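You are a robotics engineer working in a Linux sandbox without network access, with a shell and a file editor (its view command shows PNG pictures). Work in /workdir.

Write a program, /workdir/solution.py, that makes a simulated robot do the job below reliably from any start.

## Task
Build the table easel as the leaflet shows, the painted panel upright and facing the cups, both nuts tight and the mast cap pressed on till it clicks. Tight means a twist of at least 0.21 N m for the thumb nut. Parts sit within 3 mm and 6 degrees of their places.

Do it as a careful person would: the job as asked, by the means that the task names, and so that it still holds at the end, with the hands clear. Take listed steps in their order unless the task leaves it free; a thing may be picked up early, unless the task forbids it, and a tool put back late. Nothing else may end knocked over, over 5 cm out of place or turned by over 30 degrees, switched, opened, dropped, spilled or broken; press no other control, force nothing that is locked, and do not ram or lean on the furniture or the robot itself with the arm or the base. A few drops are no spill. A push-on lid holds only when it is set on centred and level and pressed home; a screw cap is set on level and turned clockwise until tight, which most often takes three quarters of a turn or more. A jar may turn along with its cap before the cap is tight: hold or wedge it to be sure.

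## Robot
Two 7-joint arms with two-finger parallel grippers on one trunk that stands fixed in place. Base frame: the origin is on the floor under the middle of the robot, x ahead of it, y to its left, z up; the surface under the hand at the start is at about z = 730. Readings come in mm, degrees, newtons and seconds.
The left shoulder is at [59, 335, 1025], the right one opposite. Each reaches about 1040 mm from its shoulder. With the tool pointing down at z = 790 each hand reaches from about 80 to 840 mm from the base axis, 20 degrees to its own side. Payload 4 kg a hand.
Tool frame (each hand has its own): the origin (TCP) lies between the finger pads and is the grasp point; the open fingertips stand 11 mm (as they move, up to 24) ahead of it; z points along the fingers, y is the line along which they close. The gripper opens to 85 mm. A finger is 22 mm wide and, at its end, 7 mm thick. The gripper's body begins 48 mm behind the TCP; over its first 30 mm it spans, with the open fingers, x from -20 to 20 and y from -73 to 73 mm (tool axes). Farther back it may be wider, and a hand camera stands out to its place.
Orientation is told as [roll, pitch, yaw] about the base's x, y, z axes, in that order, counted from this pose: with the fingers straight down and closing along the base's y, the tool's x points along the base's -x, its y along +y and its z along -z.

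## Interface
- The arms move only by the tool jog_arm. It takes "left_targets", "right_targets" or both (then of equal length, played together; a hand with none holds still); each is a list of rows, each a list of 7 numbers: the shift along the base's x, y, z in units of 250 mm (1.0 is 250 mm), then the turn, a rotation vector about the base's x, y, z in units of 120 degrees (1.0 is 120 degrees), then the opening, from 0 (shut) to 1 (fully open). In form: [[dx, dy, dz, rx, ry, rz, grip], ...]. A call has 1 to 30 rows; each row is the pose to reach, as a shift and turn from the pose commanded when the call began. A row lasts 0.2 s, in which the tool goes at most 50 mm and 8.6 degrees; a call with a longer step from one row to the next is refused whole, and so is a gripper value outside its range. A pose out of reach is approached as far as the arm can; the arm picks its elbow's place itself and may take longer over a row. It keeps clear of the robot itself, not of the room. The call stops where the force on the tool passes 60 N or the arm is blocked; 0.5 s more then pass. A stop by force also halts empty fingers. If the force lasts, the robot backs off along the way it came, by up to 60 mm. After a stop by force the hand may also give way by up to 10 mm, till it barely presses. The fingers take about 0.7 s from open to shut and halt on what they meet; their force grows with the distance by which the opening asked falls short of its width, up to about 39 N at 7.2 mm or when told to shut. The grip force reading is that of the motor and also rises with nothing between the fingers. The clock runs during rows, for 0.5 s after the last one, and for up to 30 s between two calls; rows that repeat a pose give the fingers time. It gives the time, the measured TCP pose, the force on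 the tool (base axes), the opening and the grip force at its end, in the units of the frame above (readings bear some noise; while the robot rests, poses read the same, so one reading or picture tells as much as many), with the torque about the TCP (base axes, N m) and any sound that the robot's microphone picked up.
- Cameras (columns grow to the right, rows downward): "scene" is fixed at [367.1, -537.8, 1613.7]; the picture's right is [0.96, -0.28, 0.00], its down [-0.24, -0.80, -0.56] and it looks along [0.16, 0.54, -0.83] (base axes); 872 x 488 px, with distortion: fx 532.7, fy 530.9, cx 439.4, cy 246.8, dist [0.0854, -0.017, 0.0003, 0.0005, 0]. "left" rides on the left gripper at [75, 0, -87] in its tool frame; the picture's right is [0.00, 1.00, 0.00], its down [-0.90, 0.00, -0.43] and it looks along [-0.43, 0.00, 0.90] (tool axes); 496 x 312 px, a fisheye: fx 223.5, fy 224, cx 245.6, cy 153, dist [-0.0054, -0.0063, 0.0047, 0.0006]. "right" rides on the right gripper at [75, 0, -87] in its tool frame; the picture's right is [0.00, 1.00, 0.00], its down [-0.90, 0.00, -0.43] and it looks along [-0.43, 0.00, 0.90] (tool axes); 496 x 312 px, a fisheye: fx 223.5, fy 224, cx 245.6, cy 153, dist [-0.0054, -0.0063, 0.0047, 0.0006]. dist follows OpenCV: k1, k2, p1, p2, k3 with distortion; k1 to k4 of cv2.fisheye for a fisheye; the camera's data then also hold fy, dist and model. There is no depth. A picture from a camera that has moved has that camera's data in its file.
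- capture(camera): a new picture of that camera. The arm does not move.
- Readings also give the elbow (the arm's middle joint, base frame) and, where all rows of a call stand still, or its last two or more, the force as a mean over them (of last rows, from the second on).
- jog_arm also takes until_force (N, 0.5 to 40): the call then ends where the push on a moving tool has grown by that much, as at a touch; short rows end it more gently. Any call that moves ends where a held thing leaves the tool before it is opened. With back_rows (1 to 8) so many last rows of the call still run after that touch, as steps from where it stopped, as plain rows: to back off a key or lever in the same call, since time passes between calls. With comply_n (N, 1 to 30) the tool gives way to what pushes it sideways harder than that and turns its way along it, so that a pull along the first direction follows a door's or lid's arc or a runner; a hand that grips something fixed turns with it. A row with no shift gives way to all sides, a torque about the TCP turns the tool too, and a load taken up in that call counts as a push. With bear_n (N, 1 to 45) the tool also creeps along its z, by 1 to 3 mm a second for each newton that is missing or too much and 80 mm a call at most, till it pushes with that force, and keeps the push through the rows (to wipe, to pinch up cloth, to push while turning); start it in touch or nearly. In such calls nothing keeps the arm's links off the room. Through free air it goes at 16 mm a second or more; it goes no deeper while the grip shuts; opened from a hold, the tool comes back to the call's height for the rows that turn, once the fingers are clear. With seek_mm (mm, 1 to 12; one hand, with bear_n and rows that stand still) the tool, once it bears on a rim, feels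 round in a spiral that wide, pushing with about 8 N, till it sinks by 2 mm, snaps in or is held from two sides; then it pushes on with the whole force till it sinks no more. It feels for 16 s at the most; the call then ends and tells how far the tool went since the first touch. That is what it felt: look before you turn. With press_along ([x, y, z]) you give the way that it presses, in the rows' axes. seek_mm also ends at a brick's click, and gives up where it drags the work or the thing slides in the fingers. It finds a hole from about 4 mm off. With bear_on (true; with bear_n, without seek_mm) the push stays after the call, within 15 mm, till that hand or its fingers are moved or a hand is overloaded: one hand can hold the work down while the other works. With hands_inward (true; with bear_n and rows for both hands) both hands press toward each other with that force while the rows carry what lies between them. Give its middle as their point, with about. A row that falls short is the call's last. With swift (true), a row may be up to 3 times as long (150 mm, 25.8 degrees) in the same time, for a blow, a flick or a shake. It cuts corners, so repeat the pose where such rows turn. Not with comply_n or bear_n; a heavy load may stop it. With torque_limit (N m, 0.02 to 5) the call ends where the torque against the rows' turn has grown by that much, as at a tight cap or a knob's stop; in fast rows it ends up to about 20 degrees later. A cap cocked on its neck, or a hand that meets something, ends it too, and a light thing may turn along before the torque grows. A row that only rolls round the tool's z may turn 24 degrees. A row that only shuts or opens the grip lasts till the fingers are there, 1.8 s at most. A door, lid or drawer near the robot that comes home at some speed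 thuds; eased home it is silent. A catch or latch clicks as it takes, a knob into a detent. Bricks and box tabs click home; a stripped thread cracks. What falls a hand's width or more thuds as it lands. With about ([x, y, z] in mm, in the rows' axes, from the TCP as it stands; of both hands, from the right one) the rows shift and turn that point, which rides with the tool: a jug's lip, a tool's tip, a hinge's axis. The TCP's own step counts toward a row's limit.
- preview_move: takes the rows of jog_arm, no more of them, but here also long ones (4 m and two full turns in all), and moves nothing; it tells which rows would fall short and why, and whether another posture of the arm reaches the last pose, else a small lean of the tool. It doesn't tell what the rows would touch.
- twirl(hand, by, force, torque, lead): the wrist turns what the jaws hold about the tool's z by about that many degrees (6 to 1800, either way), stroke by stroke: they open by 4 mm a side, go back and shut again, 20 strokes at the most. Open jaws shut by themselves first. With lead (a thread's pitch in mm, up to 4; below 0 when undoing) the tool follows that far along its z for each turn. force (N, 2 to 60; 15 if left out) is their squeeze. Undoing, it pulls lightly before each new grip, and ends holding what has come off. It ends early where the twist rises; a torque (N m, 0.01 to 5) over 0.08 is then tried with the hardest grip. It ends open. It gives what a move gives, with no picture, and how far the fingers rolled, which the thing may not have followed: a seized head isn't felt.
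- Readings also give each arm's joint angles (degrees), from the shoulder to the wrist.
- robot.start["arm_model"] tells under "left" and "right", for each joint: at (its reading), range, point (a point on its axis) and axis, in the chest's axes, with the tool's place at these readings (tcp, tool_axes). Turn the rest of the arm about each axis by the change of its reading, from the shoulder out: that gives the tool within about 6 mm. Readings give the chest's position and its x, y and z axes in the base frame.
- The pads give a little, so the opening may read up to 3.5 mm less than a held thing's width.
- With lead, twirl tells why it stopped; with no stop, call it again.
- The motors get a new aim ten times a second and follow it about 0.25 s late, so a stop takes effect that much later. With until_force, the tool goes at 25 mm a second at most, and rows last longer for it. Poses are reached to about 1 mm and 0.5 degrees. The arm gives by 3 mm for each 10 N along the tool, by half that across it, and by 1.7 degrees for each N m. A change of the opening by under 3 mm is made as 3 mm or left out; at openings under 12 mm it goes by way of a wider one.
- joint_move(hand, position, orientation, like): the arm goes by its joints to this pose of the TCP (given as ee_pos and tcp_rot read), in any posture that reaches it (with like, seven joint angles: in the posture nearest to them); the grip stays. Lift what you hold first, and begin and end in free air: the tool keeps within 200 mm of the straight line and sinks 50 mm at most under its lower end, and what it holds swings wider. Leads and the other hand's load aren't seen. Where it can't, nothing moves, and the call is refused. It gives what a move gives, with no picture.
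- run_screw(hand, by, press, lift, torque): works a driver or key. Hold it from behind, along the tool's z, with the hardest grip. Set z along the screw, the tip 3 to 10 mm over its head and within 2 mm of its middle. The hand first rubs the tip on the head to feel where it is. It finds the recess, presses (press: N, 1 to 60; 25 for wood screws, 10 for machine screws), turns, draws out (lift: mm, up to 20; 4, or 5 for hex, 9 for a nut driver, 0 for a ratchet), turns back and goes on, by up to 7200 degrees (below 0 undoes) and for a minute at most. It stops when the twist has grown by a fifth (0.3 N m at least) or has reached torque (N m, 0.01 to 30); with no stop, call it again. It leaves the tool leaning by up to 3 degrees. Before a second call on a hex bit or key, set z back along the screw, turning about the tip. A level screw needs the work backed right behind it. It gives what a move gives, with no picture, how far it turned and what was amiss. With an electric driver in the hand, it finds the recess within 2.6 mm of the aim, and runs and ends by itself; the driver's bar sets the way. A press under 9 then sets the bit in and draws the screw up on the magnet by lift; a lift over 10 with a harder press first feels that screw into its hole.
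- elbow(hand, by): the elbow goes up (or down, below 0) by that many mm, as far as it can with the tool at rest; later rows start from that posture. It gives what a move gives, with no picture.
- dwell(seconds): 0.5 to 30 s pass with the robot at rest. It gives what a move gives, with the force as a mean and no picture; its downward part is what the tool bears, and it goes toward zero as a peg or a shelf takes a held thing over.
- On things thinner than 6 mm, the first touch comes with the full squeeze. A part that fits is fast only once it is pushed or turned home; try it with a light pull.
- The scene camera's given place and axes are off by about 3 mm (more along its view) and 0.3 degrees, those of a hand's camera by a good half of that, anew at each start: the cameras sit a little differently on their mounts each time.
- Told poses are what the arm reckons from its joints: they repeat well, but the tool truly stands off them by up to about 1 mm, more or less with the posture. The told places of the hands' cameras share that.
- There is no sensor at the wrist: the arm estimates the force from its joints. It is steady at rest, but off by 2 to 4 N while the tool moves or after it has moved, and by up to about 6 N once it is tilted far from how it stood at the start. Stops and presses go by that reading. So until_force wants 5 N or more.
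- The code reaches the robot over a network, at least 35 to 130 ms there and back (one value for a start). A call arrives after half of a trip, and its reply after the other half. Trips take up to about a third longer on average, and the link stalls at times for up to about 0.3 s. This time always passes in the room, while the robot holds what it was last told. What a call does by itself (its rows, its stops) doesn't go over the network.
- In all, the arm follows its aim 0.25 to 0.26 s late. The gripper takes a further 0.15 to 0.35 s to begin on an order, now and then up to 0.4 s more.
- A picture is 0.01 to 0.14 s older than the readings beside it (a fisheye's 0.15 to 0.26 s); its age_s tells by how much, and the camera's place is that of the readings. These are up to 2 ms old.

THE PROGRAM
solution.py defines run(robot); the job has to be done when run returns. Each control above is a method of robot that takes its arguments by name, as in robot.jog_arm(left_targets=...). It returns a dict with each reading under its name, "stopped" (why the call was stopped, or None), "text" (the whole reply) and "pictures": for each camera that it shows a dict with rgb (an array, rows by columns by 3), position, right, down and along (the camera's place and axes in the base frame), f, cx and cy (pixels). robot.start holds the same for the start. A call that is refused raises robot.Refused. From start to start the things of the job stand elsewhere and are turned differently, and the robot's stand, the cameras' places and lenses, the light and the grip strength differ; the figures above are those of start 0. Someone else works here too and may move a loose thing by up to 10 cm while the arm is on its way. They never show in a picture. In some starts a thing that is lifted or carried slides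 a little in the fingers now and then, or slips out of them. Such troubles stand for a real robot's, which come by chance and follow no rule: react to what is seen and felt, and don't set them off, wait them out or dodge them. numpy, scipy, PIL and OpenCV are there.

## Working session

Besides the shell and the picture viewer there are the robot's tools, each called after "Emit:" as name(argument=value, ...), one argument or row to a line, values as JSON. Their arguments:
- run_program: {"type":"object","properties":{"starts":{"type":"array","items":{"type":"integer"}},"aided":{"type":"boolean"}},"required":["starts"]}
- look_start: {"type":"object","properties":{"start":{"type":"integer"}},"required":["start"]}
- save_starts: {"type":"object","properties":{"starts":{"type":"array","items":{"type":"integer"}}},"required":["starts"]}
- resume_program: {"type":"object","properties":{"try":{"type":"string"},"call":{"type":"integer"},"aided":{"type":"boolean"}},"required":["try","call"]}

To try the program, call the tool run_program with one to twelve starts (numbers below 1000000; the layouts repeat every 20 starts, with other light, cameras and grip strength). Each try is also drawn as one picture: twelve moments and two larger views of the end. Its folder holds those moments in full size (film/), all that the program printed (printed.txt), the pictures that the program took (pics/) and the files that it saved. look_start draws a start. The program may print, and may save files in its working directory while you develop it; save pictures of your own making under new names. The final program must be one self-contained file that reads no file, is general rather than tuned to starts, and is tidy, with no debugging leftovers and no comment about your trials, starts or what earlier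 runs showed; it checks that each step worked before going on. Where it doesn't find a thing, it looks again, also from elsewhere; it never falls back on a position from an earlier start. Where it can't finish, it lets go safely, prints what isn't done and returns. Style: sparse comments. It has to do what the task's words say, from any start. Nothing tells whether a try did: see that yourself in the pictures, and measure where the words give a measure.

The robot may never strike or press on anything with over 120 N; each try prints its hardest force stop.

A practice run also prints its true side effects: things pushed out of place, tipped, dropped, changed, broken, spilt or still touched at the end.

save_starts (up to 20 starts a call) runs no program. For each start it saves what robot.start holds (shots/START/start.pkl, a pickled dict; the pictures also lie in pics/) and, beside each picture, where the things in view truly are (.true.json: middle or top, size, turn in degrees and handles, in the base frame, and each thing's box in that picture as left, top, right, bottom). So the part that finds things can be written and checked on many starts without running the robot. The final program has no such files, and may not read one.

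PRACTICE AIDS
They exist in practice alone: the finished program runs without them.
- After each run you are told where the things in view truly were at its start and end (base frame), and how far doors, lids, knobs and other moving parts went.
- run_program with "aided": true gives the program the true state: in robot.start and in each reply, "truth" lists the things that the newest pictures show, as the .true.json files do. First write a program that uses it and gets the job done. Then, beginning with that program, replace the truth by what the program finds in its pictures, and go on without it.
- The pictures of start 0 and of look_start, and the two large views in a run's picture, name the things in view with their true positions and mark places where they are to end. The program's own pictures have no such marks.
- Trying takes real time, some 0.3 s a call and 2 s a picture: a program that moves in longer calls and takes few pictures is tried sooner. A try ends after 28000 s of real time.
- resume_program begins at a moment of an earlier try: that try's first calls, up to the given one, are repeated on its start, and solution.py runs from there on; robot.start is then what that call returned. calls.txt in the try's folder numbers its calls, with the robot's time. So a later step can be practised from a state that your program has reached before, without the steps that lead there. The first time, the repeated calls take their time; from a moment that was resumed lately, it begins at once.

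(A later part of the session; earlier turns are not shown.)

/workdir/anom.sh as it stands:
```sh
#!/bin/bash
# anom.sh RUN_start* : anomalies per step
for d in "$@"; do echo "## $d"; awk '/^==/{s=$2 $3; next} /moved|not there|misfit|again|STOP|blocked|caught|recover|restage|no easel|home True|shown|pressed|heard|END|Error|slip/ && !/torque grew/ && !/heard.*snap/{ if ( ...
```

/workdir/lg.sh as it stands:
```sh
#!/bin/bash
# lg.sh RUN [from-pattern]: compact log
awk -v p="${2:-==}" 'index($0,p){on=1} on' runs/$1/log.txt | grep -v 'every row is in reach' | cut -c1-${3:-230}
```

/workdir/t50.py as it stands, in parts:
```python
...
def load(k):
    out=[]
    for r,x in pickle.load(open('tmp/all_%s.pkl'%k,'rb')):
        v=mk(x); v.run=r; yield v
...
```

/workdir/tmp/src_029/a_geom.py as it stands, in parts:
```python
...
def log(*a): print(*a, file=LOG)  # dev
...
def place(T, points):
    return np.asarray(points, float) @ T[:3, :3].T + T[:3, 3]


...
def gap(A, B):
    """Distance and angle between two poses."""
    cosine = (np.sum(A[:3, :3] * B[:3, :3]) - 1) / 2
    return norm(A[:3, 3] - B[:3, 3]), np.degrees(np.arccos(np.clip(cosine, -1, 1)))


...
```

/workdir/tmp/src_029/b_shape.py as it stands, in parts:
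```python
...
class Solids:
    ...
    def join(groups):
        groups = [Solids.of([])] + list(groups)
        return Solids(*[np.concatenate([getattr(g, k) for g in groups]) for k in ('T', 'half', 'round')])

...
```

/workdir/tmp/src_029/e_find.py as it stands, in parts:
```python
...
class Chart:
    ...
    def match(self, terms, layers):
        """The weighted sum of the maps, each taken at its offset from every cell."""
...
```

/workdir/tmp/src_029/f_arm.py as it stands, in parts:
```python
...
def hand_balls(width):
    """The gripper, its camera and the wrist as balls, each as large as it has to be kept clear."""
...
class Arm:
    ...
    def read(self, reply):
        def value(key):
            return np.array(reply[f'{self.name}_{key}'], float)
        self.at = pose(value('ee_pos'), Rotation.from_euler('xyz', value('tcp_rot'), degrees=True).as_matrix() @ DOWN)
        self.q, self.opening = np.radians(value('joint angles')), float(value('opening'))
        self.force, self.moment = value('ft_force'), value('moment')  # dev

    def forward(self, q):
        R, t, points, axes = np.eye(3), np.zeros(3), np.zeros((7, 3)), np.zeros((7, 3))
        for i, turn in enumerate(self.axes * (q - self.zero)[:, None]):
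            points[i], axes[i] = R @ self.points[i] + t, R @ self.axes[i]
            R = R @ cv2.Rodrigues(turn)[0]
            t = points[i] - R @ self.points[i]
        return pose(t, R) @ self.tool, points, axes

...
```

```bash
cd /workdir && cat exhelp.py | cut -c1-200 | head -20; grep -n "_load" *.py | grep -v devrun | cut -c1-200 | head; grep -n "def rows_for" -A8 src/*.py | cut -d- -f3-;  grep -n "def withdrawn" -A8 src/*.py | cut -d- -f3-; grep -n "def chain" -A5 src/*.py | cut -d- -f3-; grep -n "def between" -A7 src/*.py | cut -d- -f3-;  grep -n "self.travel(" src/*.py | cut -c1-170
```

```text
LOG=open('log.txt','w',buffering=1)
def log(*a): print(*a,file=LOG)
def Ry(a): return Rot.from_euler('y',a,degrees=True).as_matrix()
def Rx(a): return Rot.from_euler('x',a,degrees=True).as_matrix()
def Rz(a): return Rot.from_euler('z',a,degrees=True).as_matrix()
class Bot:
    def __init__(s, robot):
        s.r = robot; s.last = dict(robot.start); s.pics=[]
        s.grip = {h:(0.0 if s.last[h+'_grasp_force']>5 else min(1,s.last[h+'_opening']/85)) for h in ('left','right')}
        s.cmd={h:s.pose(h) for h in ('left','right')}
    def upd(s, o):
        s.last.update(o); return o
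    def pose(s, h):
        return np.array(s.last[h+'_ee_pos']), rpy2R(s.last[h+'_tcp_rot'])
    def sync(s,h): s.cmd[h]=s.pose(h)
    def rel(s,h,d,n=1,rv=(0,0,0),hold=0,**kw):
        rows=[[float(x) for x in list(np.array(d)*(i+1)/n/250)+list(np.array(rv)*(i+1)/n/120)+[s.grip[h]]] for i in range(n)]
        o=s.upd(s.r.jog_arm(**{h+'_targets': rows+rows[-1:]*hold}, **kw))
        p,R=s.cmd[h]; s.cmd[h]=(p+d,Rot.from_rotvec(np.array(rv,float),degrees=True).as_matrix()@R)
        if o['stopped'] or 'out of reach' in o['text'] or 'bear_n' in kw or 'comply_n' in kw or 'about' in kw: s.sync(h)
exp_washer.py:20:                s.take(w,way); v=s.look(way.arm); s.follow_load(way.arm,v); s.note('EXP ok %g %g'%(lean,sinking),[v],[w],way.grip.spot,way.arm.opening)
solution.py:1922:    def follow_load(self, arm, view, slide=3., jolted=False):
solution.py:2024:        self.follow_load(arm, view)
solution.py:2128:        self.follow_load(arm, views[-1], jolted=jolted)
solution.py:2297:        self.follow_load(arm, view, .5 if thing.kind == 'ledge' else 3.)
t13.py:40:    def follow_load(s,*a,**k): pass
t24.py:15:        B.follow_load(a,v)
t27.py:21:        B.follow_load(a,v)
t40.py:46:    r=Robot(); r.start=pickle.load(open('shots/%d/start.pkl'%n,'rb')); b=r.b=Sim(r); _load(b,'runs/%s/states.pkl'%run,step); b.pics=0; b.target=b.mat; b.width=0; out.clear()
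t46.py:7:r=Robot(); r.start=pickle.load(open('shots/%d/start.pkl'%n,'rb')); b=r.b=Sim(r); _load(b,'runs/%s/states.pkl'%run,step); b.pics=0; b.target=b.mat; b.width=0
src/h_rig.py:339:def rows_for(arm, poses):
    rows, last = [], np.zeros(3)
    for T in poses:
        turn = rotvec(T[:3, :3] @ arm.aim[:3, :3].T)
        last = min(turn, turn - 360 * unit(turn), key=lambda r: norm(r - last))
        rows.append(np.r_[(T[:3, 3] - arm.aim[:3, 3]) / 250, last / 120, arm.grip / 85].tolist())
    return rows


src/g_plan.py:113:def withdrawn(arm, tool):
    return arm.within_reach(backed(tool), REACH, 262)


def plan(arms, room, thing, track, tries=40, options=None):
    """A way to take a thing and to bring it along a track of poses, or None."""
    options, same = options or grips(thing.kind), twins(thing.kind)
    tools = same[None] @ np.array([g.T for g in options])[:, None]
    takes, gives, track = thing.T @ tools, track[-1] @ tools, np.array(track)
src/a_geom.py:106:def chain(poses, *limits):
    return [T for pair in zip(poses, poses[1:]) for T in between(*pair, *limits)]
src/a_geom.py:99:def between(A, B, mm=48., degrees=8.2):
    """Evenly spaced poses after A up to B."""
    d, r = B[:3, 3] - A[:3, 3], rotvec(B[:3, :3] @ A[:3, :3].T)
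    n = int(max(1, np.ceil(norm(d) / mm), np.ceil(norm(r) / degrees)))
    return [pose(A[:3, 3] + d * i / n, rot(r * i / n) @ A[:3, :3]) for i in range(1, n + 1)]


def chain(poses, *limits):
src/h_rig.py:132:        if gap(arm.aim, arm.rest)[0] > 20 and not self.travel(arm, arm.rest):
src/h_rig.py:134:            if not any(self.travel(arm, arm.within_reach(pose(high, R @ arm.aim[:3, :3]))) for R in (swing(arm.aim[:3, 2], -Z), LEVEL)):
src/h_rig.py:150:        if not self.travel(arm, goal, then):
src/h_rig.py:153:            if not self.travel(arm, goal, then) and not self.travel(arm, goal):
src/h_rig.py:207:                    if self.travel(arm, tool):
src/i_job.py:408:        if step[0] in ('peg', 'panel') or not clear or arm.stretch(past) > REACH or not self.travel(arm, past, [tool, *then]):
src/i_job.py:754:                if self.travel(arm, backed(ready), [ready, shifted(touch, way * 8)]):
src/i_job.py:784:            if self.travel(arm, shifted(tool, Z * 30), [tool]):
src/i_job.py:824:                if self.travel(arm, backed(tool), [tool]):
src/i_job.py:942:        if shift > 10 and self.travel(arm, backed(base.T @ hook), [base.T @ hook]):
```

```bash
cd /workdir && grep -nE "moved base|^== |twirl|heard|review" runs/030_start92/log.txt | cut -c1-150 | sed -n 1,60p
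```

```text
18:== ('upright', -1) t=13.7 cpu=55 mem=174
29:== ('upright', 1) t=68.3 cpu=58 mem=174
49:== ('peg', -1) t=156.3 cpu=104 mem=174
63:== ('peg', 1) t=192.7 cpu=106 mem=175
73:   moved base 260 261 580 18 [ 1.8  0.2  0.   0.  -0.  -0.8]
79:   moved base -38 282 588 4 [ 3.2  1.3  0.   0.  -0.  -1.9]
85:   moved base -41 269 588 7 [ 3.1  0.8  0.   0.  -0.  -1.6]
90:   moved base 263 280 600 32 [ 2.4  0.8  0.  -0.  -0.  -1.1]
96:== ('ledge', 0) t=266.6 cpu=111 mem=197
114:== ('rail', 0) t=324.5 cpu=117 mem=197
124:== ('washer', -1) t=359.7 cpu=120 mem=197
136:== ('washer', 1) t=389.5 cpu=122 mem=197
147:== ('nut', -1) t=418.2 cpu=124 mem=197
185:   twirl ['fingers rolled: 11.0', 'strokes: 2', 'stopped: the twist at the wrist rose to the torque asked for']
191:627 review #[86, 87] base m0.82 upright m0.70 upright m0.60 peg m0.00 peg m0.00 ledge m0.62 rail m0.74 washer m0.00 washer m0.55 nut m0.72
192:== ('nut', 1) t=627.4 cpu=129 mem=197
228:   twirl ['fingers rolled: 1.0', 'strokes: 2', 'stopped: the twist at the wrist rose to the torque asked for']
232:839 review #[95, 96] base m0.72 upright m0.61 upright m0.50 peg m0.00 peg m0.00 ledge m0.73 rail m0.74 washer m0.00 washer m0.00 nut m0.63 nut m0.
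233:== ('mast', 0) t=839.3 cpu=136 mem=197
248:== ('peg', 0) t=883.9 cpu=139 mem=197
261:== ('panel', 0) t=923.0 cpu=142 mem=197
278:== ('clamp', 0) t=978.3 cpu=146 mem=197
292:== ('cap', 0) t=1026.1 cpu=151 mem=197
304:   heard snap
315:== ('cup', -1) t=1112.8 cpu=161 mem=197
334:== ('cup', 1) t=1154.6 cpu=164 mem=197
356:1219 review #[147, 148] base m0.59 upright m0.62 upright m0.00 peg m0.00 peg m0.00 ledge m0.50 rail m0.57 washer m0.00 washer m0.00 nut m0.69 nut 
```

```bash
cd /workdir && sed -n 63,96p runs/030_start92/log.txt | grep -v travel | cut -c1-150; grep -n "def shove" -A16 src/i_job.py | cut -d- -f2- | head -9; W=40 bash anom.sh runs/030_start{93,94,95,96,97,98,99,100,101,102} 2>&1 | cut -c1-150 | head -90
```

```text
== ('peg', 1) t=192.7 cpu=106 mem=175
plan ('peg', 1) right w15.2 [  0.   0. -12.] c14.4 (z[ 0.3  0.  -1. ] x[-1.  -0.  -0.3] s333) (z[ 0.3  0.5 -0.8] x[-1.   0.1 -0.2] s512) [29. 29.]
195 take #[33] peg m0.64 [ 0.3  0.4  0.1 -0.   0.   0. ]
   grip 16.1 15.2 [-0.28  0.07  0.26  0.   -0.24 -0.02] [-0.28  0.17 -0.04]
205 sight #[35] peg m0.64 upright m0.59 hold [-0.3 -0.  -0.2  0.   0.   0.2] site [ 1.1  0.8  0.2  0.2 -0.  -0.2]
207 sight #[36] peg m0.58 upright m0.66 hold [-0.   0.  -0.1 -0.  -0.1 -0.1] site [ 0.1 -0.3 -0.1  0.  -0.  -0.1]
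211 probe #[37] peg m0.51 upright m0.51 False depth 10.6/11.0 yield -0.5 [ 0.6 -0.3  0.8]
214 probe #[38] peg m0.54 upright m0.53 True depth 26.5/31.0 yield 2.5 [ 0.  -1.3 -1.7]
   moved base 260 261 580 18 [ 1.8  0.2  0.   0.  -0.  -0.8]
216 sight #[39] peg m0.63 upright m0.58 hold [-0.1  0.  -0.1 -0.  -0.  -0. ] site [ 2.9  1.  -0.1 -0.3 -0.1 -1. ]
220 probe #[40] peg m0.58 upright m0.38 True depth 3.1/11.0 yield -0.4 [-2.4  0.5 -1. ]
222 probe #[41] peg m0.56 upright m0.38 False depth 10.7/11.0 yield -0.2 [-0.5  1.4  0.2]
224 probe #[42] peg m0.61 upright m0.30 True depth 16.9/31.0 yield 0.9 [ 1.  -0.9 -1.1]
226 probe #[43] peg m0.58 upright m0.16 True depth 20.7/31.0 yield 5.7 [ 0.  -0.3  1.4]
   moved base -38 282 588 4 [ 3.2  1.3  0.   0.  -0.  -1.9]
228 sight #[44] peg m0.61 upright m0.64 hold [ 0.1  0.1  0.2 -0.   0.2 -0.1] site [ 6.1  1.6  0.   0.   0.  -2. ]
   miss [-0.19  1.21  0.22  0.12  0.24 -0.1 ]
232 probe #[45] peg m0.50 upright m0.16 False depth 10.6/11.0 yield -0.3 [-2.7  0.1 -2. ]
234 probe #[46] peg m0.55 upright m0.16 True depth 19.9/31.0 yield 1.7 [ 1.8  0.7 -0.4]
237 probe #[47] peg m0.53 upright m0.10 False depth 27.5/31.0 yield 5.2 [-4.7  1.8  2.9]
   moved base -41 269 588 7 [ 3.1  0.8  0.   0.  -0.  -1.6]
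239 sight #[48] peg m0.60 upright m0.66 hold [-0.1 -0.  -0.2  0.  -0.3  0.1] site [ 5.6  0.2 -0.   0.  -0.  -1.1]
243 probe #[49] peg m0.46 upright m0.48 False depth 10.9/11.0 yield -0.6 [-0.5  1.3 -0.1]
246 probe #[50] peg m0.51 upright m0.18 True depth 21.3/31.0 yield 1.5 [-1.6 -0.7 -2.4]
248 probe #[51] peg m0.57 upright m0.33 False depth 30.6/31.0 yield 4.4 [-2.   1.   1.9]
   moved base 263 280 600 32 [ 2.4  0.8  0.  -0.  -0.  -1.1]
251 sight #[52] peg m0.60 upright m0.71 hold [-0.  -0.1 -0.   0.   0.   0. ] site [ 4.1  0.9  0.  -0.   0.  -1.3]
255 probe #[53] peg m0.50 upright m0.57 False depth 10.5/11.0 yield -0.4 [-1.8 -0.3 -0.3]
258 probe #[54] peg m0.51 upright m0.64 False depth 30.6/31.0 yield -0.1 [-0.6  0.3  1. ]
   shoved 13.0 False (0.7525953992891711, 0.15599607477058897) [-5.1  1.8  0.1]
267 done #[55] peg m0.43 [ 0.1  0.3 -0.1  0.   0.  -0.1]
== ('ledge', 0) t=266.6 cpu=111 mem=197
723:    def shove(self, arm, peg, site):
        """Pushes a peg that has just been let go home with the shut fingers, and as much farther as the easel yields."""
        room, beyond = Room([peg]), 9 if site.guides[0].kind == 'rail' else 2
        back = next(d for d in np.arange(0, 40, .5) if room.admits(hand_balls(3), [shifted(arm.aim, -site.way * d)], .5))
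        touch = shifted(arm.aim, -site.way * back)
        self.move(arm, shifted(touch, -site.way * 6))
        self.jaws(arm, 3)
        self.push(arm, shifted(touch, site.way * (site.way @ (site.final[:3, 3] - peg.T[:3, 3]) + beyond)), 8, 2)
        log('   shoved', back, bool(self.reply['stopped']), gap(touch, arm.at), arm.force)  # dev
## runs/030_start93
awk: fatal: cannot open file `runs/runs/030_start93/log.txt' for reading: No such file or directory
## runs/030_start94
awk: fatal: cannot open file `runs/runs/030_start94/log.txt' for reading: No such file or directory
## runs/030_start95
awk: fatal: cannot open file `runs/runs/030_start95/log.txt' for reading: No such file or directory
## runs/030_start96
awk: fatal: cannot open file `runs/runs/030_start96/log.txt' for reading: No such file or directory
## runs/030_start97
awk: fatal: cannot open file `runs/runs/030_start97/log.txt' for reading: No such file or directory
## runs/030_start98
awk: fatal: cannot open file `runs/runs/030_start98/log.txt' for reading: No such file or directory
## runs/030_start99
awk: fatal: cannot open file `runs/runs/030_start99/log.txt' for reading: No such file or directory
## runs/030_start100
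awk: fatal: cannot open file `runs/runs/030_start100/log.txt' for reading: No such file or directory
## runs/030_start101
awk: fatal: cannot open file `runs/runs/030_start101/log.txt' for reading: No such file or directory
## runs/030_start102
awk: fatal: cannot open file `runs/runs/030_start102/log.txt' for reading: No such file or directory
```

```bash
cd /workdir && W=40 bash anom.sh 030_start{93,94,95,96,97,98,99,100,101,102} 2>&1 | cut -c1-130 | head -120; K=3,2,1 C=6 S=300 python endv.py 030 92 93 94 95 96 97
```

```text
## 030_start93

('peg',-1) | moved peg 38 60 144 0 [ 1.4 -0.1 0. -0.
('peg',1) | moved peg 30 54 142 4 [ 2.5 1.8 0. 0. -
('washer',-1) | slip? 0.74 0.27 [ 3. 1.7 -1.9 -0.6 0.9 | moved upright 45 66 127 1 [-0.1 0.6 -0.| slip? 0.78 0.11 [ 3.3 1.9 -1.8 -
('panel',0) | moved panel 85 235 365 3 [-3.2 -0.9 -0.| slip? 0.86 0.62 [-0.3 6. 0.4 8.1 0. 0.4| slip? 0.74 0.53 [-0.5 8.8 2.9 10.7
('cap',0) | caught 1.1 [ 1.5 -1.3 2.7]
('cup',-1) | slip? 0.66 0.31 [ 0.2 0. -1. 0.7 -0.8 0
('cup',1) | moved washer 1 23 54 1 [-2.8 0.1 -0.1 -|END 1125.4 []
## 030_start94

('upright',1) | slip? 0.81 0.73 [-0.4 -0. 0. 0. -1.3 0.
('rail',0) | STOP stopped in row 3 (left hand): the |254 recover #[49, 50] rail m0.76|327 recover #[55, 56] rail m0.86
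('nut',-1) | moved washer 4 14 49 0 [-1.3 2.2 -0.1 -
('nut',1) | moved upright 63 91 161 0 [ 0.7 0.5 -0.| moved upright 52 70 108 0 [ 2.7 -0.1 0.
('peg',0) | STOP stopped in row 2 (right hand): the
('panel',0) | moved panel 13 139 262 0 [-1.8 -0.7 -0.| moved panel -7 129 266 1 [-4.3 -0.5 -0.
('clamp',0) | home True left 8.6 off [ 0.4 -0.1 0. ] 
('cap',0) | caught 1.1 [ 0.6 -1.6 2.7]
('cup',-1) | slip? 0.63 0.12 [ 0.7 0.4 0.6 -0. -0.1 | slip? 0.83 0.16 [ 0.7 0.5 0.4 0.6 -0.7 
('cup',1) | shown washer 28 63| shown mast 2 7| shown cap 9 20|END 1287.5 []
## 030_start95

('peg',-1) | moved peg 32 54 142 0 [ 1.1 -0.4 0. -0.
('panel',0) | moved panel 89 224 361 2 [-2.7 -1.6 -0.| moved panel 0 149 456 5 [-4.2 -1.2 -0.1
('clamp',0) | moved base 155 413 1078 6 [-2.7 -1.1 -0
('cup',1) |END 1096.1 []
## 030_start96
|restage cup right w38 [ 0. 0. 18.] c7.0 | slip? 0.25 0.12 [ 4.3 0. 1. 0. -2.4 -0.
('washer',-1) | slip? 0.83 0.32 [ 2.6 1.5 -1.7 -0.2 0.2| slip? 0.87 0.28 [ 2.5 1.6 -1.6 -0.4 0.6
('washer',1) | slip? 0.75 0.46 [ 1.8 -0.5 -1.3 0.1 0.1| slip? 0.84 0.44 [ 1.7 -0.5 -1.4 -0. 0.1
('nut',-1) | moved rail 140 239 760 5 [-1.4 0.4 -0.1| moved washer 1 50 169 4 [-3.5 -0.3 -0.2
('nut',1) | moved base 283 331 1486 14 [ 0.5 1.9 -0| moved upright 6 24 110 2 [-2.2 -0.3 -0.| caught 0.1 [1.4 3.1 2.2]| caught 0.2
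('panel',0) | moved panel 72 228 466 0 [-0.9 -0. -0. | slip? 0.66 0.64 [ 0.3 -2.3 -3.4 3.5 -0.| moved panel -13 237 356 7 [-3.9 0.
('clamp',0) | moved base 408 433 1058 16 [-1.3 -2.8 0
('cap',0) | slip? 0.12 0.53 [ -0.4 0.7 2.5 -11.9 -7| moved cap 8 32 83 4 [ -0.4 0.7 2.5 -11.| caught -0.5 [0.7 0.5 2.4]| pressed -
('cup',1) | moved base 1276 1423 4950 17 [ 3.1 -0.7| moved clamp 168 257 602 11 [-1.1 0.9 -0| shown washer 25 64|END 1369.1 []
## 030_start97

('upright',-1) | caught 0.2 [0.4 0.9 7.2]
('peg',1) | moved peg 35 60 143 1 [ 1.8 0.6 0. -0. 
('ledge',0) | slip? 0.72 0.40 [ 0.9 1.1 -3.6 3. -0.2 | slip? 0.87 0.64 [ 0.5 0.5 -2.8 1.6 -0.1| home True left 33.0 off [ 3.3 -0. 
('washer',-1) | slip? 0.70 0.15 [ 4.1 2.3 -2.7 -0.4 0.5| slip? 0.84 0.09 [ 4.2 2.4 -2.5 -0.6 0.9| caught 1.2 [ 0.5 -0.5 2.9]
('nut',1) | moved nut 79 103 181 3 [ 0.6 1.1 -0. -0
('panel',0) | moved panel 52 224 371 3 [-1.5 0.1 -0.1| slip? 0.71 0.60 [ 0.3 8.5 2. 10.5 -0.2 | slip? 0.66 0.53 [ 0.1 8.8 3.1 10.9
('cup',1) | moved clamp 134 216 594 8 [-0.9 -0. -0.|END 1145.0 []
## 030_start98

('upright',1) |restage upright left w20 [ 0. 0. 80.] c6
('washer',-1) | slip? 0.85 0.45 [ 1.4 1. -1.2 -0. -0.1 
('panel',0) | moved panel 100 227 463 4 [-1.3 -0. -0.| moved panel 24 220 450 4 [-3.7 -0.3 0. 
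('cup',1) |restage cup right w38 [ 0. 0. 18.] c8.0 |1142 not there #[126] cup m0.21|1147 recover #[127, 128] cup m0.52| moved pane
## 030_start99
|restage cup left w38 [ 0. 0. 18.] c7.3 (
('upright',1) |restage upright left w20 [ 0. 0. 80.] c6| moved upright -48 32 457 2 [-2.4 -1. -0|162 not there #[26] upright m0.13
('ledge',0) | slip? 0.71 0.45 [ 0.6 -1.2 -1.7 -1.3 0.
('washer',-1) | slip? 0.87 0.37 [ 1.6 -0.9 -1.4 -0. -0.
('washer',1) | slip? 0.89 0.23 [ 2.1 -0.5 -1.4 -0. -0.
('nut',1) | moved washer -1 15 43 0 [ 1.4 -2.4 0.1 
('peg',0) | STOP stopped in row 2 (left hand): the 
('panel',0) | moved panel 32 104 460 2 [-2.5 0.4 -0.1| moved panel 10 187 353 5 [-3.9 0.2 -0. 
('cap',0) | moved base 629 631 1579 19 [-0.6 3.3 -0| moved upright 44 67 206 5 [-0. -1.4 0. 
('cup',-1) | slip? 0.74 0.29 [ 0.7 -0.3 -1.2 -0.9 -0| slip? 0.83 0.37 [ 0.6 -0.2 -1. -1. -1.4
('cup',1) |END 1179.1 []
## 030_start100

('ledge',0) | slip? 0.74 0.30 [ 1. 1.3 -3.4 2.6 -0.1 
('washer',-1) | slip? 0.75 0.09 [ 4.9 1.3 -2.4 -0.2 0.5| slip? 0.69 0.10 [ 4.4 1.3 -2.2 -0.1 0.3| caught 0.8 [-0.8 0.4 4.3]| caugh
('nut',-1) | moved washer 0 14 47 0 [-0.8 2.1 -0.1 -
('nut',1) | moved washer 0 17 59 0 [-1.8 -0.7 -0.2 
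('peg',0) | STOP stopped in row 2 (right hand): the
('panel',0) | moved panel 131 216 459 5 [-1.9 -0.3 -0| moved panel -21 149 376 1 [-4.2 0.1 -0.
('cup',1) |1127 not there #[123] cup m0.09|1132 recover #[124, 125] cup m0.40| moved washer 2 21 106 1 [-1.8 -4.3 -0.3| shown wash
## 030_start101

('upright',-1) | caught -0.1 [-1.4 -1.1 -3.8]
('nut',1) | moved washer 15 31 92 0 [ 2.1 -1.6 0.1 
('peg',0) | STOP stopped in row 2 (right hand): the
('panel',0) | moved panel 67 120 264 0 [-2.2 1.1 -0.1| slip? 0.74 0.60 [-0. -3.6 -2.5 -4.8 0. | moved panel -49 121 266 1 [-4.5 -1
('cap',0) | slip? 0.71 0.50 [-0.7 -0.4 2. -0.5 2. -| slip? 0.74 0.66 [-1.1 -0.3 1.6 -0.7 2.6
('cup',1) | shown mast 21 47|END 1094.4 []
## 030_start102
|84 recover #[15, 16] cup m0.70|restage cup left w38 [ 0. 0. 18.] c8.0 (| slip? 0.16 0.27 [-0.1 2.5 0.2 -7.4 0. -| moved cup 57 85
('upright',1) |restage upright left w20 [ 0. 0. 80.] c6
('peg',-1) | STOP stopped in row 2 (left hand): the 
('ledge',0) | slip? 0.74 0.25 [ 0.9 1.2 -2.9 2. -0. 0
('rail',0) |restage rail left w26 [ 0. 0. 11.] c5.3 
('washer',1) | slip? 0.78 0.28 [ 2.3 -0.6 -1.7 -0. -0.| slip? 0.84 0.31 [ 2.1 -0.6 -1.6 -0.1 -0
('nut',1) | caught 0.4 [-0.2 0.2 5.2]| caught 0.6 [-1.1 -0.1 5.4]| moved washer 19 34 93 1 [ 1.5 -1.5 0.1 
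('mast',0) | slip? 0.56 0.51 [-0.7 -0. 0. -0. 7.6 -0| home True left 2.8 off [-0.4 0.1 0. ] [
('peg',0) | STOP stopped in row 2 (left hand): the 
('panel',0) | moved panel 47 216 451 11 [-3.2 0.7 -0.
('clamp',0) | moved clamp 135 174 315 1 [-0.4 0.2 -0.
('cap',0) | slip? 0.73 0.44 [-0.4 0.1 1.7 -0.1 3.5 | STOP stopped in row 3 (left hand): the 
('cup',1) |END 1247.3 []
```

View /workdir/tmp/a.png

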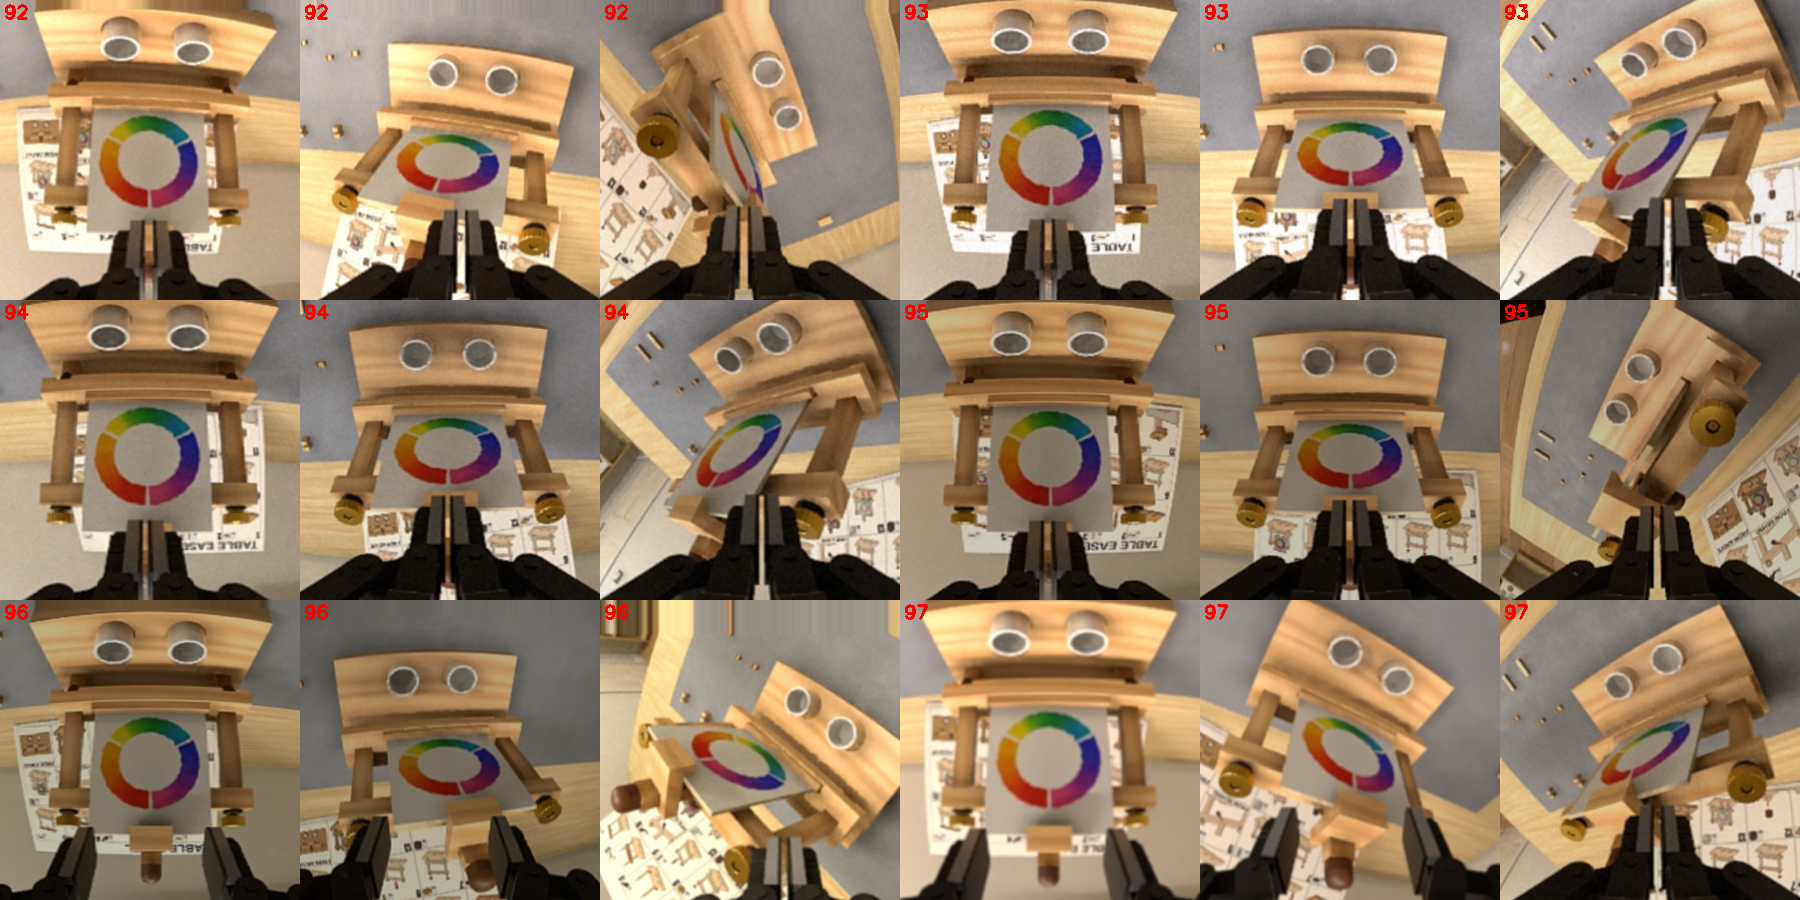

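```bash
cd /workdir && for s in 92 93 94 95 96 97 98 99 100 101 102; do echo -n "$s: "; grep -E "faced|nudged" runs/030_start$s/log.txt | sed 's/.*ledge m[0-9.]*//' | cut -c1-30 | tr '\n' ' '; grep " open " runs/030_start$s/log.txt | tail -2 | tr '\n' ' ';  grep -c "twist at the wrist rose" runs/030_start$s/log.txt; done; bash lg.sh 030_start96 "plan ('nut', 1" 140 | head -22;  bash lg.sh 030_start96 "plan ('cap', 0" 140 | head -22
```

```text
92:  [-1.35 -1.49  1.01]    open 2.00    open 2.00 2
93:  [-1.88  0.69  0.87]    open 1.89    open 2.00 2
94:  [-1.63 -1.19  1.03]    open 1.88    open 2.00 2
95:  [-0.81  0.42  0.92]    open 2.00    open 2.00 2
96:  [-1.39 -0.26  0.86]    open 2.00    open 2.00 1
97:  [-2.45  0.24  0.91]    open 2.00    open 2.00 2
98:  [-1.14  0.47  0.63]    open 2.00    open 2.00 2
99:  [-1.62 -0.19  0.56]    open 2.00    open 2.00 2
100:  [-1.91  0.97  0.78]    open 2.00    open 1.89 2
101:  [-1.29 -1.58  1.08]    open 2.00    open 2.00 2
102:  [-0.65  0.03  0.43]    open 2.00    open 2.00 2
plan ('nut', 1) left w26.7 [0.  0.  8.5] c13.2 (z[ 0.1 -0.1 -1. ] x[-0.9  0.5 -0.1] s640) (z[ 0.1 -0.  -1. ] x[-1.   0.  -0.1] s658) [41. 41
707 take #[78] nut m0.78 [ 0.3  0.   0.  -0.   0.  -0. ]
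   grip 28.0 26.7 [ 0.64  0.22  0.7  -0.1  -0.2   0.11] [-0.26 -0.38  0.3 ]
   moved base 283 331 1486 14 [ 0.5  1.9 -0.   0.  -0.   0.8]
   moved upright 6 24 110 2 [-2.2 -0.3 -0.   0.2 -1.3  0. ]
716 sight #[80] nut m0.67 upright m0.45 hold [ 0.1  0.1 -0.1  0.1  0.4 -0. ] site [-4.4  1.5  0.2  0.   0.   0. ]
718 sight #[81] nut m0.66 upright m0.48 hold [ 0.1  0.1  0.1  0.  -0.1 -0. ] site [ 4.  -1.2  0.1  0.   0.   0. ]
   caught 0.1 [1.4 3.1 2.2]
   home False left 4.9 off [ 1.3 -0.3  0. ] [2.3 2.5 5.2] [-0.35  0.29  0.01]
   caught 0.2 [1.7 2.6 2.6]
   home False left 4.9 off [ 0.1 -0.1  0. ] [2.4 2.4 5.8] [-0.43  0.34 -0.08]
729 sight #[82] nut m0.68 upright m0.52 hold [-0.1  0.   0.  -0.  -0.2  0. ] site [1.5 0.2 0.  0.  0.  0. ]
   caught 0.2 [3.6 0.9 2.9]
   home False left 4.6 off [0.8 0.  0. ] [2.3 1.5 7.8] [-0.3   0.35 -0.02]
   caught 0.2 [2.6 1.9 4.3]
   home False left 4.7 off [ 1.3 -1.   0. ] [2.4 2.3 7. ] [-0.32  0.46  0.06]
   home False left 0.2 off [-0.5 -0.6  0. ] [2.7 2.  1.4] [-0.36  0.47 -0.01]
747 done #[83] nut m0.70 [ 0.2 -0.5 -0.1  0.   0.  -0.2]
   wrench left 0 300
   turn 300 of 300 False [-0.21  0.22 -0.08] [-0.26  0.41  0.1 ] [ 1.9  1.5 -0.3] [693.4 195.1 974.3] 28.0
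   turn 300 of 300 False [0.12 0.6  0.03] [-0.02  0.16  0.02] [1.  0.2 0.2] [693.8 195.2 973.6] 28.0
   turn 300 of 300 False [-0.02  0.02  0.  ] [-0.07  0.14  0.05] [ 0.9  0.5 -0.9] [693.5 195.  972.7] 28.0
plan ('cap', 0) left w21 [0. 0. 7.] c27.8 (z[-0.  -0.4 -0.9] x[-0.1 -0.9  0.4] s567) (z[ 0.2 -0.3 -0.9] x[ 0.5 -0.8  0.4] s646) [35 35]
1161 take #[115] cap m0.54 [-0.4  1.1  0.  -0.  -0.   0. ]
   grip 21.6 21 [ 0.18 -0.08 -0.68  0.22  0.16  0.  ] [ 0.18 -0.08 -0.78]
   slip? 0.12 0.53 [ -0.4   0.7   2.5 -11.9  -7.    0. ]
   moved cap 8 32 83 4 [ -0.4   0.7   2.5 -11.9  -7.    0. ]
1170 sight #[117] cap m0.43 mast m0.46 hold [ 2.8  0.  -1.9 -0.1 13.8 -0. ] site [-1.1 -0.4  0.1  0.  -0.3 -0.3]
1172 sight #[118] cap m0.50 mast m0.35 hold [-0.1  0.1 -0.1 -0.  -0.   0. ] site [ 0.4  0.7  0.  -0.1 -0.   0.3]
   caught -0.5 [0.7 0.5 2.4]
   home False left 3.8 off [ 1.1 -0.4  0. ] [1.4 0.2 4.5] [-0.22  0.06  0.06]
   pushed 0.602593898045625 [1.3 0.9 7.5]
1186 done #[119] cap m0.56 [ 0.9  1.2  0.  -0.   0.  -0. ]
   unwound left [ -63.   31.  -69.   74. -151.  -93.  -61.] [-44.  20. -29.  75.   9.  87. 136.] 12.6s (0.648074069840758, 0.244877664493251
   heard snap
   pressed -0.7583385218304102 [1.  2.4 0.8]
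1220 pressed #[120] cap m0.53
   reseat left [ 0.89 -0.   -0.45] False [ 0.39 -0.32 -1.24] [ 1.8  0.6 -0.8]
1237 reseated #[121, 122] peg m0.02
   unwound left [ 53.  19.   1. 106. -95. -44.  66.] [-43.  20. -27.  75.   9.  88. 136.] 7.4s (0.37416573867735764, 0.17325543476293281)
   reseat left [ 0.89 -0.   -0.45] False [ 0.67  0.23 -0.51] [3.1 1.  0.6]
1263 reseated #[123, 124] peg m0.12
== ('cup', -1) t=1263.2 cpu=120 mem=184
plan ('cup', -1) right w38 [ 0.  0. 25.] c8.5 (z[-0.5  0.2 -0.8] x[-0.9 -0.1  0.5] s701) (z[ 0.4  0.8 -0.5] x[-0.2 -0.4 -0.9] s451) [52 52]
```

```bash
cd /workdir && awk '/== \(.nut., -1/{on=1} /== \(.nut., 1/{on=0} on' runs/030_start96/log.txt | grep -vE "travel|STOP stopped" | cut -c1-140 | (head -12; echo ...; tail -12); grep -B1 -A8 "survey #" runs/030_start96/log.txt | cut -c1-150 | grep -v travel; grep -E "review|moved base" runs/030_start96/log.txt | head -3 | cut -c1-100; K=3,2 C=5 S=300 python endv.py 030 98 99 100 101 102
```

```text
== ('nut', -1) t=395.4 cpu=80 mem=184
408 inspect #[68] nut m0.77
plan ('nut', -1) right w26.7 [0.  0.  8.5] c13.5 (z[ 0.2  0.1 -1. ] x[-0.9 -0.3 -0.3] s526) (z[ 0.2  0.1 -1. ] x[-0.8 -0.5 -0.3] s686) [41. 
412 take #[69] nut m0.80 [-0.4  0.3 -0.   0.   0.   0. ]
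   grip 28.0 26.7 [-0.33  0.06 -0.07 -0.06  0.08 -0.17] [-0.33  0.16 -0.27]
422 sight #[71] nut m0.65 upright m0.69 hold [-0.3 -0.1 -0.1 -0.1 -0.2  0. ] site [-0.2  0.5  0.   0.   0.   0. ]
423 sight #[72] nut m0.71 upright m0.66 hold [-0.2  0.1 -0.1  0.1  0.4 -0. ] site [-0.4  0.4 -0.1  0.   0.   0. ]
   home False left 0.6 off [0.4 0.  0. ] [ 2.3 -2.2  2.1] [ 0.09  0.31 -0.11]
   turn 60 of 60 False [ 0.09  0.31 -0.11] [-0.02  0.27 -0.05] [ 1.  -1.7  2.8] [689.1  18.9 972.7] 28.0
434 done #[73] nut m0.74 [ 0.6 -1.   0.1  0.  -0.  -0.2]
   wrench left 14 120
   turn 120 of 120 False [-0.28  0.26  0.04] [-0.1   0.1   0.13] [0.4 1.4 1.2] [693.6  19.7 974.5] 27.5
...
block (0.58, 0.55, 671, 475, 747, 0, True) (0.29, 0.52, 677, 495, 747, 0, False) (0.31, 0.49, 613, 0, 773, 0, False)
12 survey #[0, 1, 2, 3, 4, 5, 6, 7, 8, 9, 10, 11]
56 inspect #[12, 13] cup m0.68
restage cup right w38 [ 0.  0. 18.] c7.0 (z[ 0.5 -0.1 -0.8] x[-0.8 -0.1 -0.5] s677) (z[ 0.5 -0.  -0.9] x[-0.9  0.  -0.5] s450) [52 52]
68 take #[14] cup m0.50 [-1.1 -1.  -0.4 -0.   0.   0.4]
   grip 37.1 38 [ 0.31 -0.23 -0.18  0.03 -0.3  -0.02] [ 0.21 -0.13 -0.38]
106 review #[20, 21] base m0.82
686 review #[75, 76] base m0.71 upright m0.64 upright m0.56 peg m0.00 peg m0.01 ledge m0.69 rail m0.
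   moved base 283 331 1486 14 [ 0.5  1.9 -0.   0.  -0.   0.8]
```

```bash
cd /workdir && awk '/== \(.nut., -1/{on=1} /== \(.nut., 1/{on=0} on' runs/030_start96/log.txt | grep -vE "travel|STOP stopped" | cut -c1-140 | tail -14; grep -h "wrench" runs/02[5-8]_*/log.txt runs/030_*/log.txt | awk '{print $3,$4}' | sort | uniq -c; grep -E "wrench \w+ [1-9]" runs/02[4-8]_*/log.txt runs/030_*/log.txt
```

```text
   turn 120 of 120 False [-0.14  0.43  0.21] [-0.31 -0.21  0.07] [-1.4  1.7  0.2] [693.5  20.2 970.1] 27.5
   turn 120 of 120 False [-0.29  0.44  0.13] [-0.24  0.17 -0.03] [1.4 1.9 0.3] [693.3  20.3 969.3] 27.5
   turn 120 of 120 False [-0.02  0.36  0.01] [-0.18  0.01 -0.02] [-0.8  1.5  0.4] [693.5  20.  968.9] 27.5
   turn 120 of 120 False [-0.06  0.35  0.06] [0.08 0.12 0.06] [-0.3  0.2 -0.2] [693.8  19.7 968.3] 27.5
   turn 120 of 120 False [-0.39  0.51 -0.03] [-0.06  0.22 -0.02] [0.8 0.7 0. ] [693.7  19.8 968.2] 27.5
   turn 88 of 120 True [-0.07  0.57  0.13] [-0.14  0.2   0.04] [1.8 1.1 1.1] [691.1  18.2 968.5] 27.2
   turn 8 of 120 True [-0.37  0.49  0.04] [-0.08  0.25  0.01] [ 2.   0.3 -0.1] [689.2  12.3 967.8] 28.0
   turn 32 of 64 True [-0.31  0.36  0.07] [-0.63  0.69 -0.09] [4.6 3.4 1. ] [689.   14.5 967.5] 27.5
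   turn 8 of 64 True [-0.22  0.38  0.02] [-0.36  0.62  0.  ] [3.2 1.5 1.1] [689.6  12.3 968. ] 27.5
   turn 8 of 64 True [-0.41  0.52  0.08] [-0.49  0.06 -0.07] [ 0.1  1.5 -1.9] [689.8  12.7 968. ] 28.0
680 tight #[74] nut m0.31 2127.999999999998
   moved rail 140 239 760 5 [-1.4  0.4 -0.1  0.1 -0.4  1.9]
   moved washer 1 50 169 4 [-3.5 -0.3 -0.2  0.2  0.1  0. ]
686 review #[75, 76] base m0.71 upright m0.64 upright m0.56 peg m0.00 peg m0.01 ledge m0.69 rail m0.70 washer m0.01 washer m0.37 nut m0.44
      6 0 200
     92 0 300
      3 14 120
      1 7 120
runs/024_start16/log.txt:   wrench left 14 120
runs/024_start18/log.txt:   wrench left 14 120
runs/025_start56/log.txt:   wrench left 14 120
runs/026_start76/log.txt:   wrench left 14 120
runs/027_start5/log.txt:   wrench right 7 120
runs/030_start96/log.txt:   wrench left 14 120
```

View /workdir/tmp/a.png

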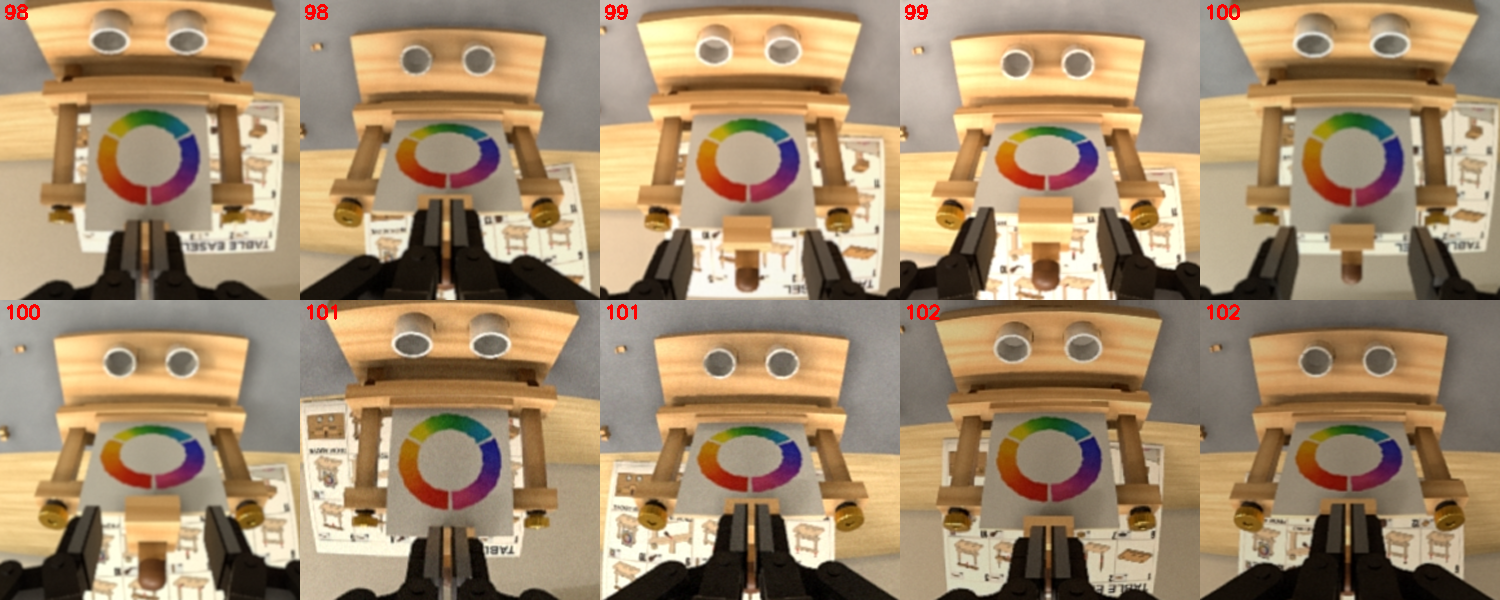

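```bash
cd /workdir; cat > t57.py <<'E'
import pickle,glob,re,numpy as np
exec(''.join(open(f).read() for f in sorted(glob.glob('src/*.py'))))
st=pickle.load(open('shots/3/start.pkl','rb'))
A={n:Arm(st,n) for n in('left','right')}
O={0:(50,0),1:(0,0),2:(0,100),3:(-50,100),4:(-100,-100),5:(-50,0),6:(-50,0),12:(-50,0),7:(50,50),13:(50,50),17:(50,50),8:(-50,-50),11:(-50,-50),9:(50,100),10:(-100,100),14:(65,-50),15:(0,0),16:(83,50),18:(0,50),19:(-50,100)}
rows=[];B=hand_balls(40)
for f in glob.glob('runs/028_*/log.txt')+glob.glob('runs/030_*/log.txt')+glob.glob('runs/026_*/log.txt'):
    n=int(f.split('/')[1][9:]); c=np.add(O[n%20],(610,55)); step=''
    for l in open(f):
        if l.startswith('== '): step=l[3:].split(' t=')[0]
        m=re.match(r'   unwound (\w+) \[(.*?)\] \[(.*?)\] (\S+)',l)
        if m:
            q0,q1=(np.radians(np.array(m[k].split(),float)) for k in(2,3)); a=A[m[1]]
            Ts=[a.forward(q0+(q1-q0)*k)[0] for k in np.linspace(0,1,40)]
            low=2000
            for T in Ts:
                p=place(T,B[:,:3]); near=(np.abs(p[:,0]-c[0])<40+B[:,3])&(np.abs(p[:,1]-c[1])<120+B[:,3])
                if near.any(): low=min(low,(p[near,2]-B[near,3]).min())
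            rows.append((low,n,m[1][0],step,Ts[0][:3,3].astype(int),Ts[0][:3,2].round(1),int(min(T[2,3] for T in Ts)),m[4],gap(Ts[0],a.rest)[0]>30))
rows.sort(key=lambda r:r[0]); print(len(rows),sum(r[-1] for r in rows))
for r in rows[:16]: print(int(r[0]),*r[1:])
E
python t57.py
```

```text
242 44
855 91 l ('peg', -1) [ 486   87 1008] [ 0.9 -0.  -0.4] 876 7.5s True
860 88 l ('peg', -1) [ 489   90 1013] [ 0.9 -0.  -0.4] 881 8.2s True
908 103 l ('cap', 0) [474  62 810] [ 0.9  0.2 -0.5] 810 16.4s True
1007 98 l ('peg', 0) [ 543  101 1101] [ 0.9  0.  -0.5] 971 12.4s True
1053 84 r ('cup', 1) [ 422  -79 1104] [ 0.1  0.  -1. ] 1070 4.0s True
1062 88 l ('cup', 1) [ 473  -26 1095] [ 0.1 -0.1 -1. ] 1081 15.8s True
1064 97 l ('cup', -1) [ 549  168 1097] [ 0.8  0.5 -0.5] 986 12.1s True
1065 64 r ('cup', 1) [ 420  -14 1102] [ 0.1  0.1 -1. ] 1085 15.9s True
1070 67 l ('cup', -1) [ 553  161 1103] [ 0.8  0.4 -0.4] 990 12.0s True
1073 101 r ('cup', 1) [ 528   82 1098] [ 0.1  0.1 -1. ] 1094 16.0s True
1073 94 r ('cup', 1) [ 588   28 1093] [ 0.1  0.1 -1. ] 1093 15.8s True
1074 92 r ('cup', 1) [ 486   20 1099] [ 0.1  0.1 -1. ] 1093 3.5s True
1075 103 l ('cup', 1) [ 529  238 1098] [ 0.1  0.  -1. ] 1097 2.5s True
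1075 95 r ('cup', 1) [ 523   87 1103] [ 0.1  0.1 -1. ] 1093 15.9s True
1076 84 r ('cup', 1) [ 423  -11 1100] [ 0.1 -0.  -1. ] 1099 3.6s True
1076 73 r ('cup', 1) [ 536  100 1099] [ 0.1  0.1 -1. ] 1095 16.0s True
```

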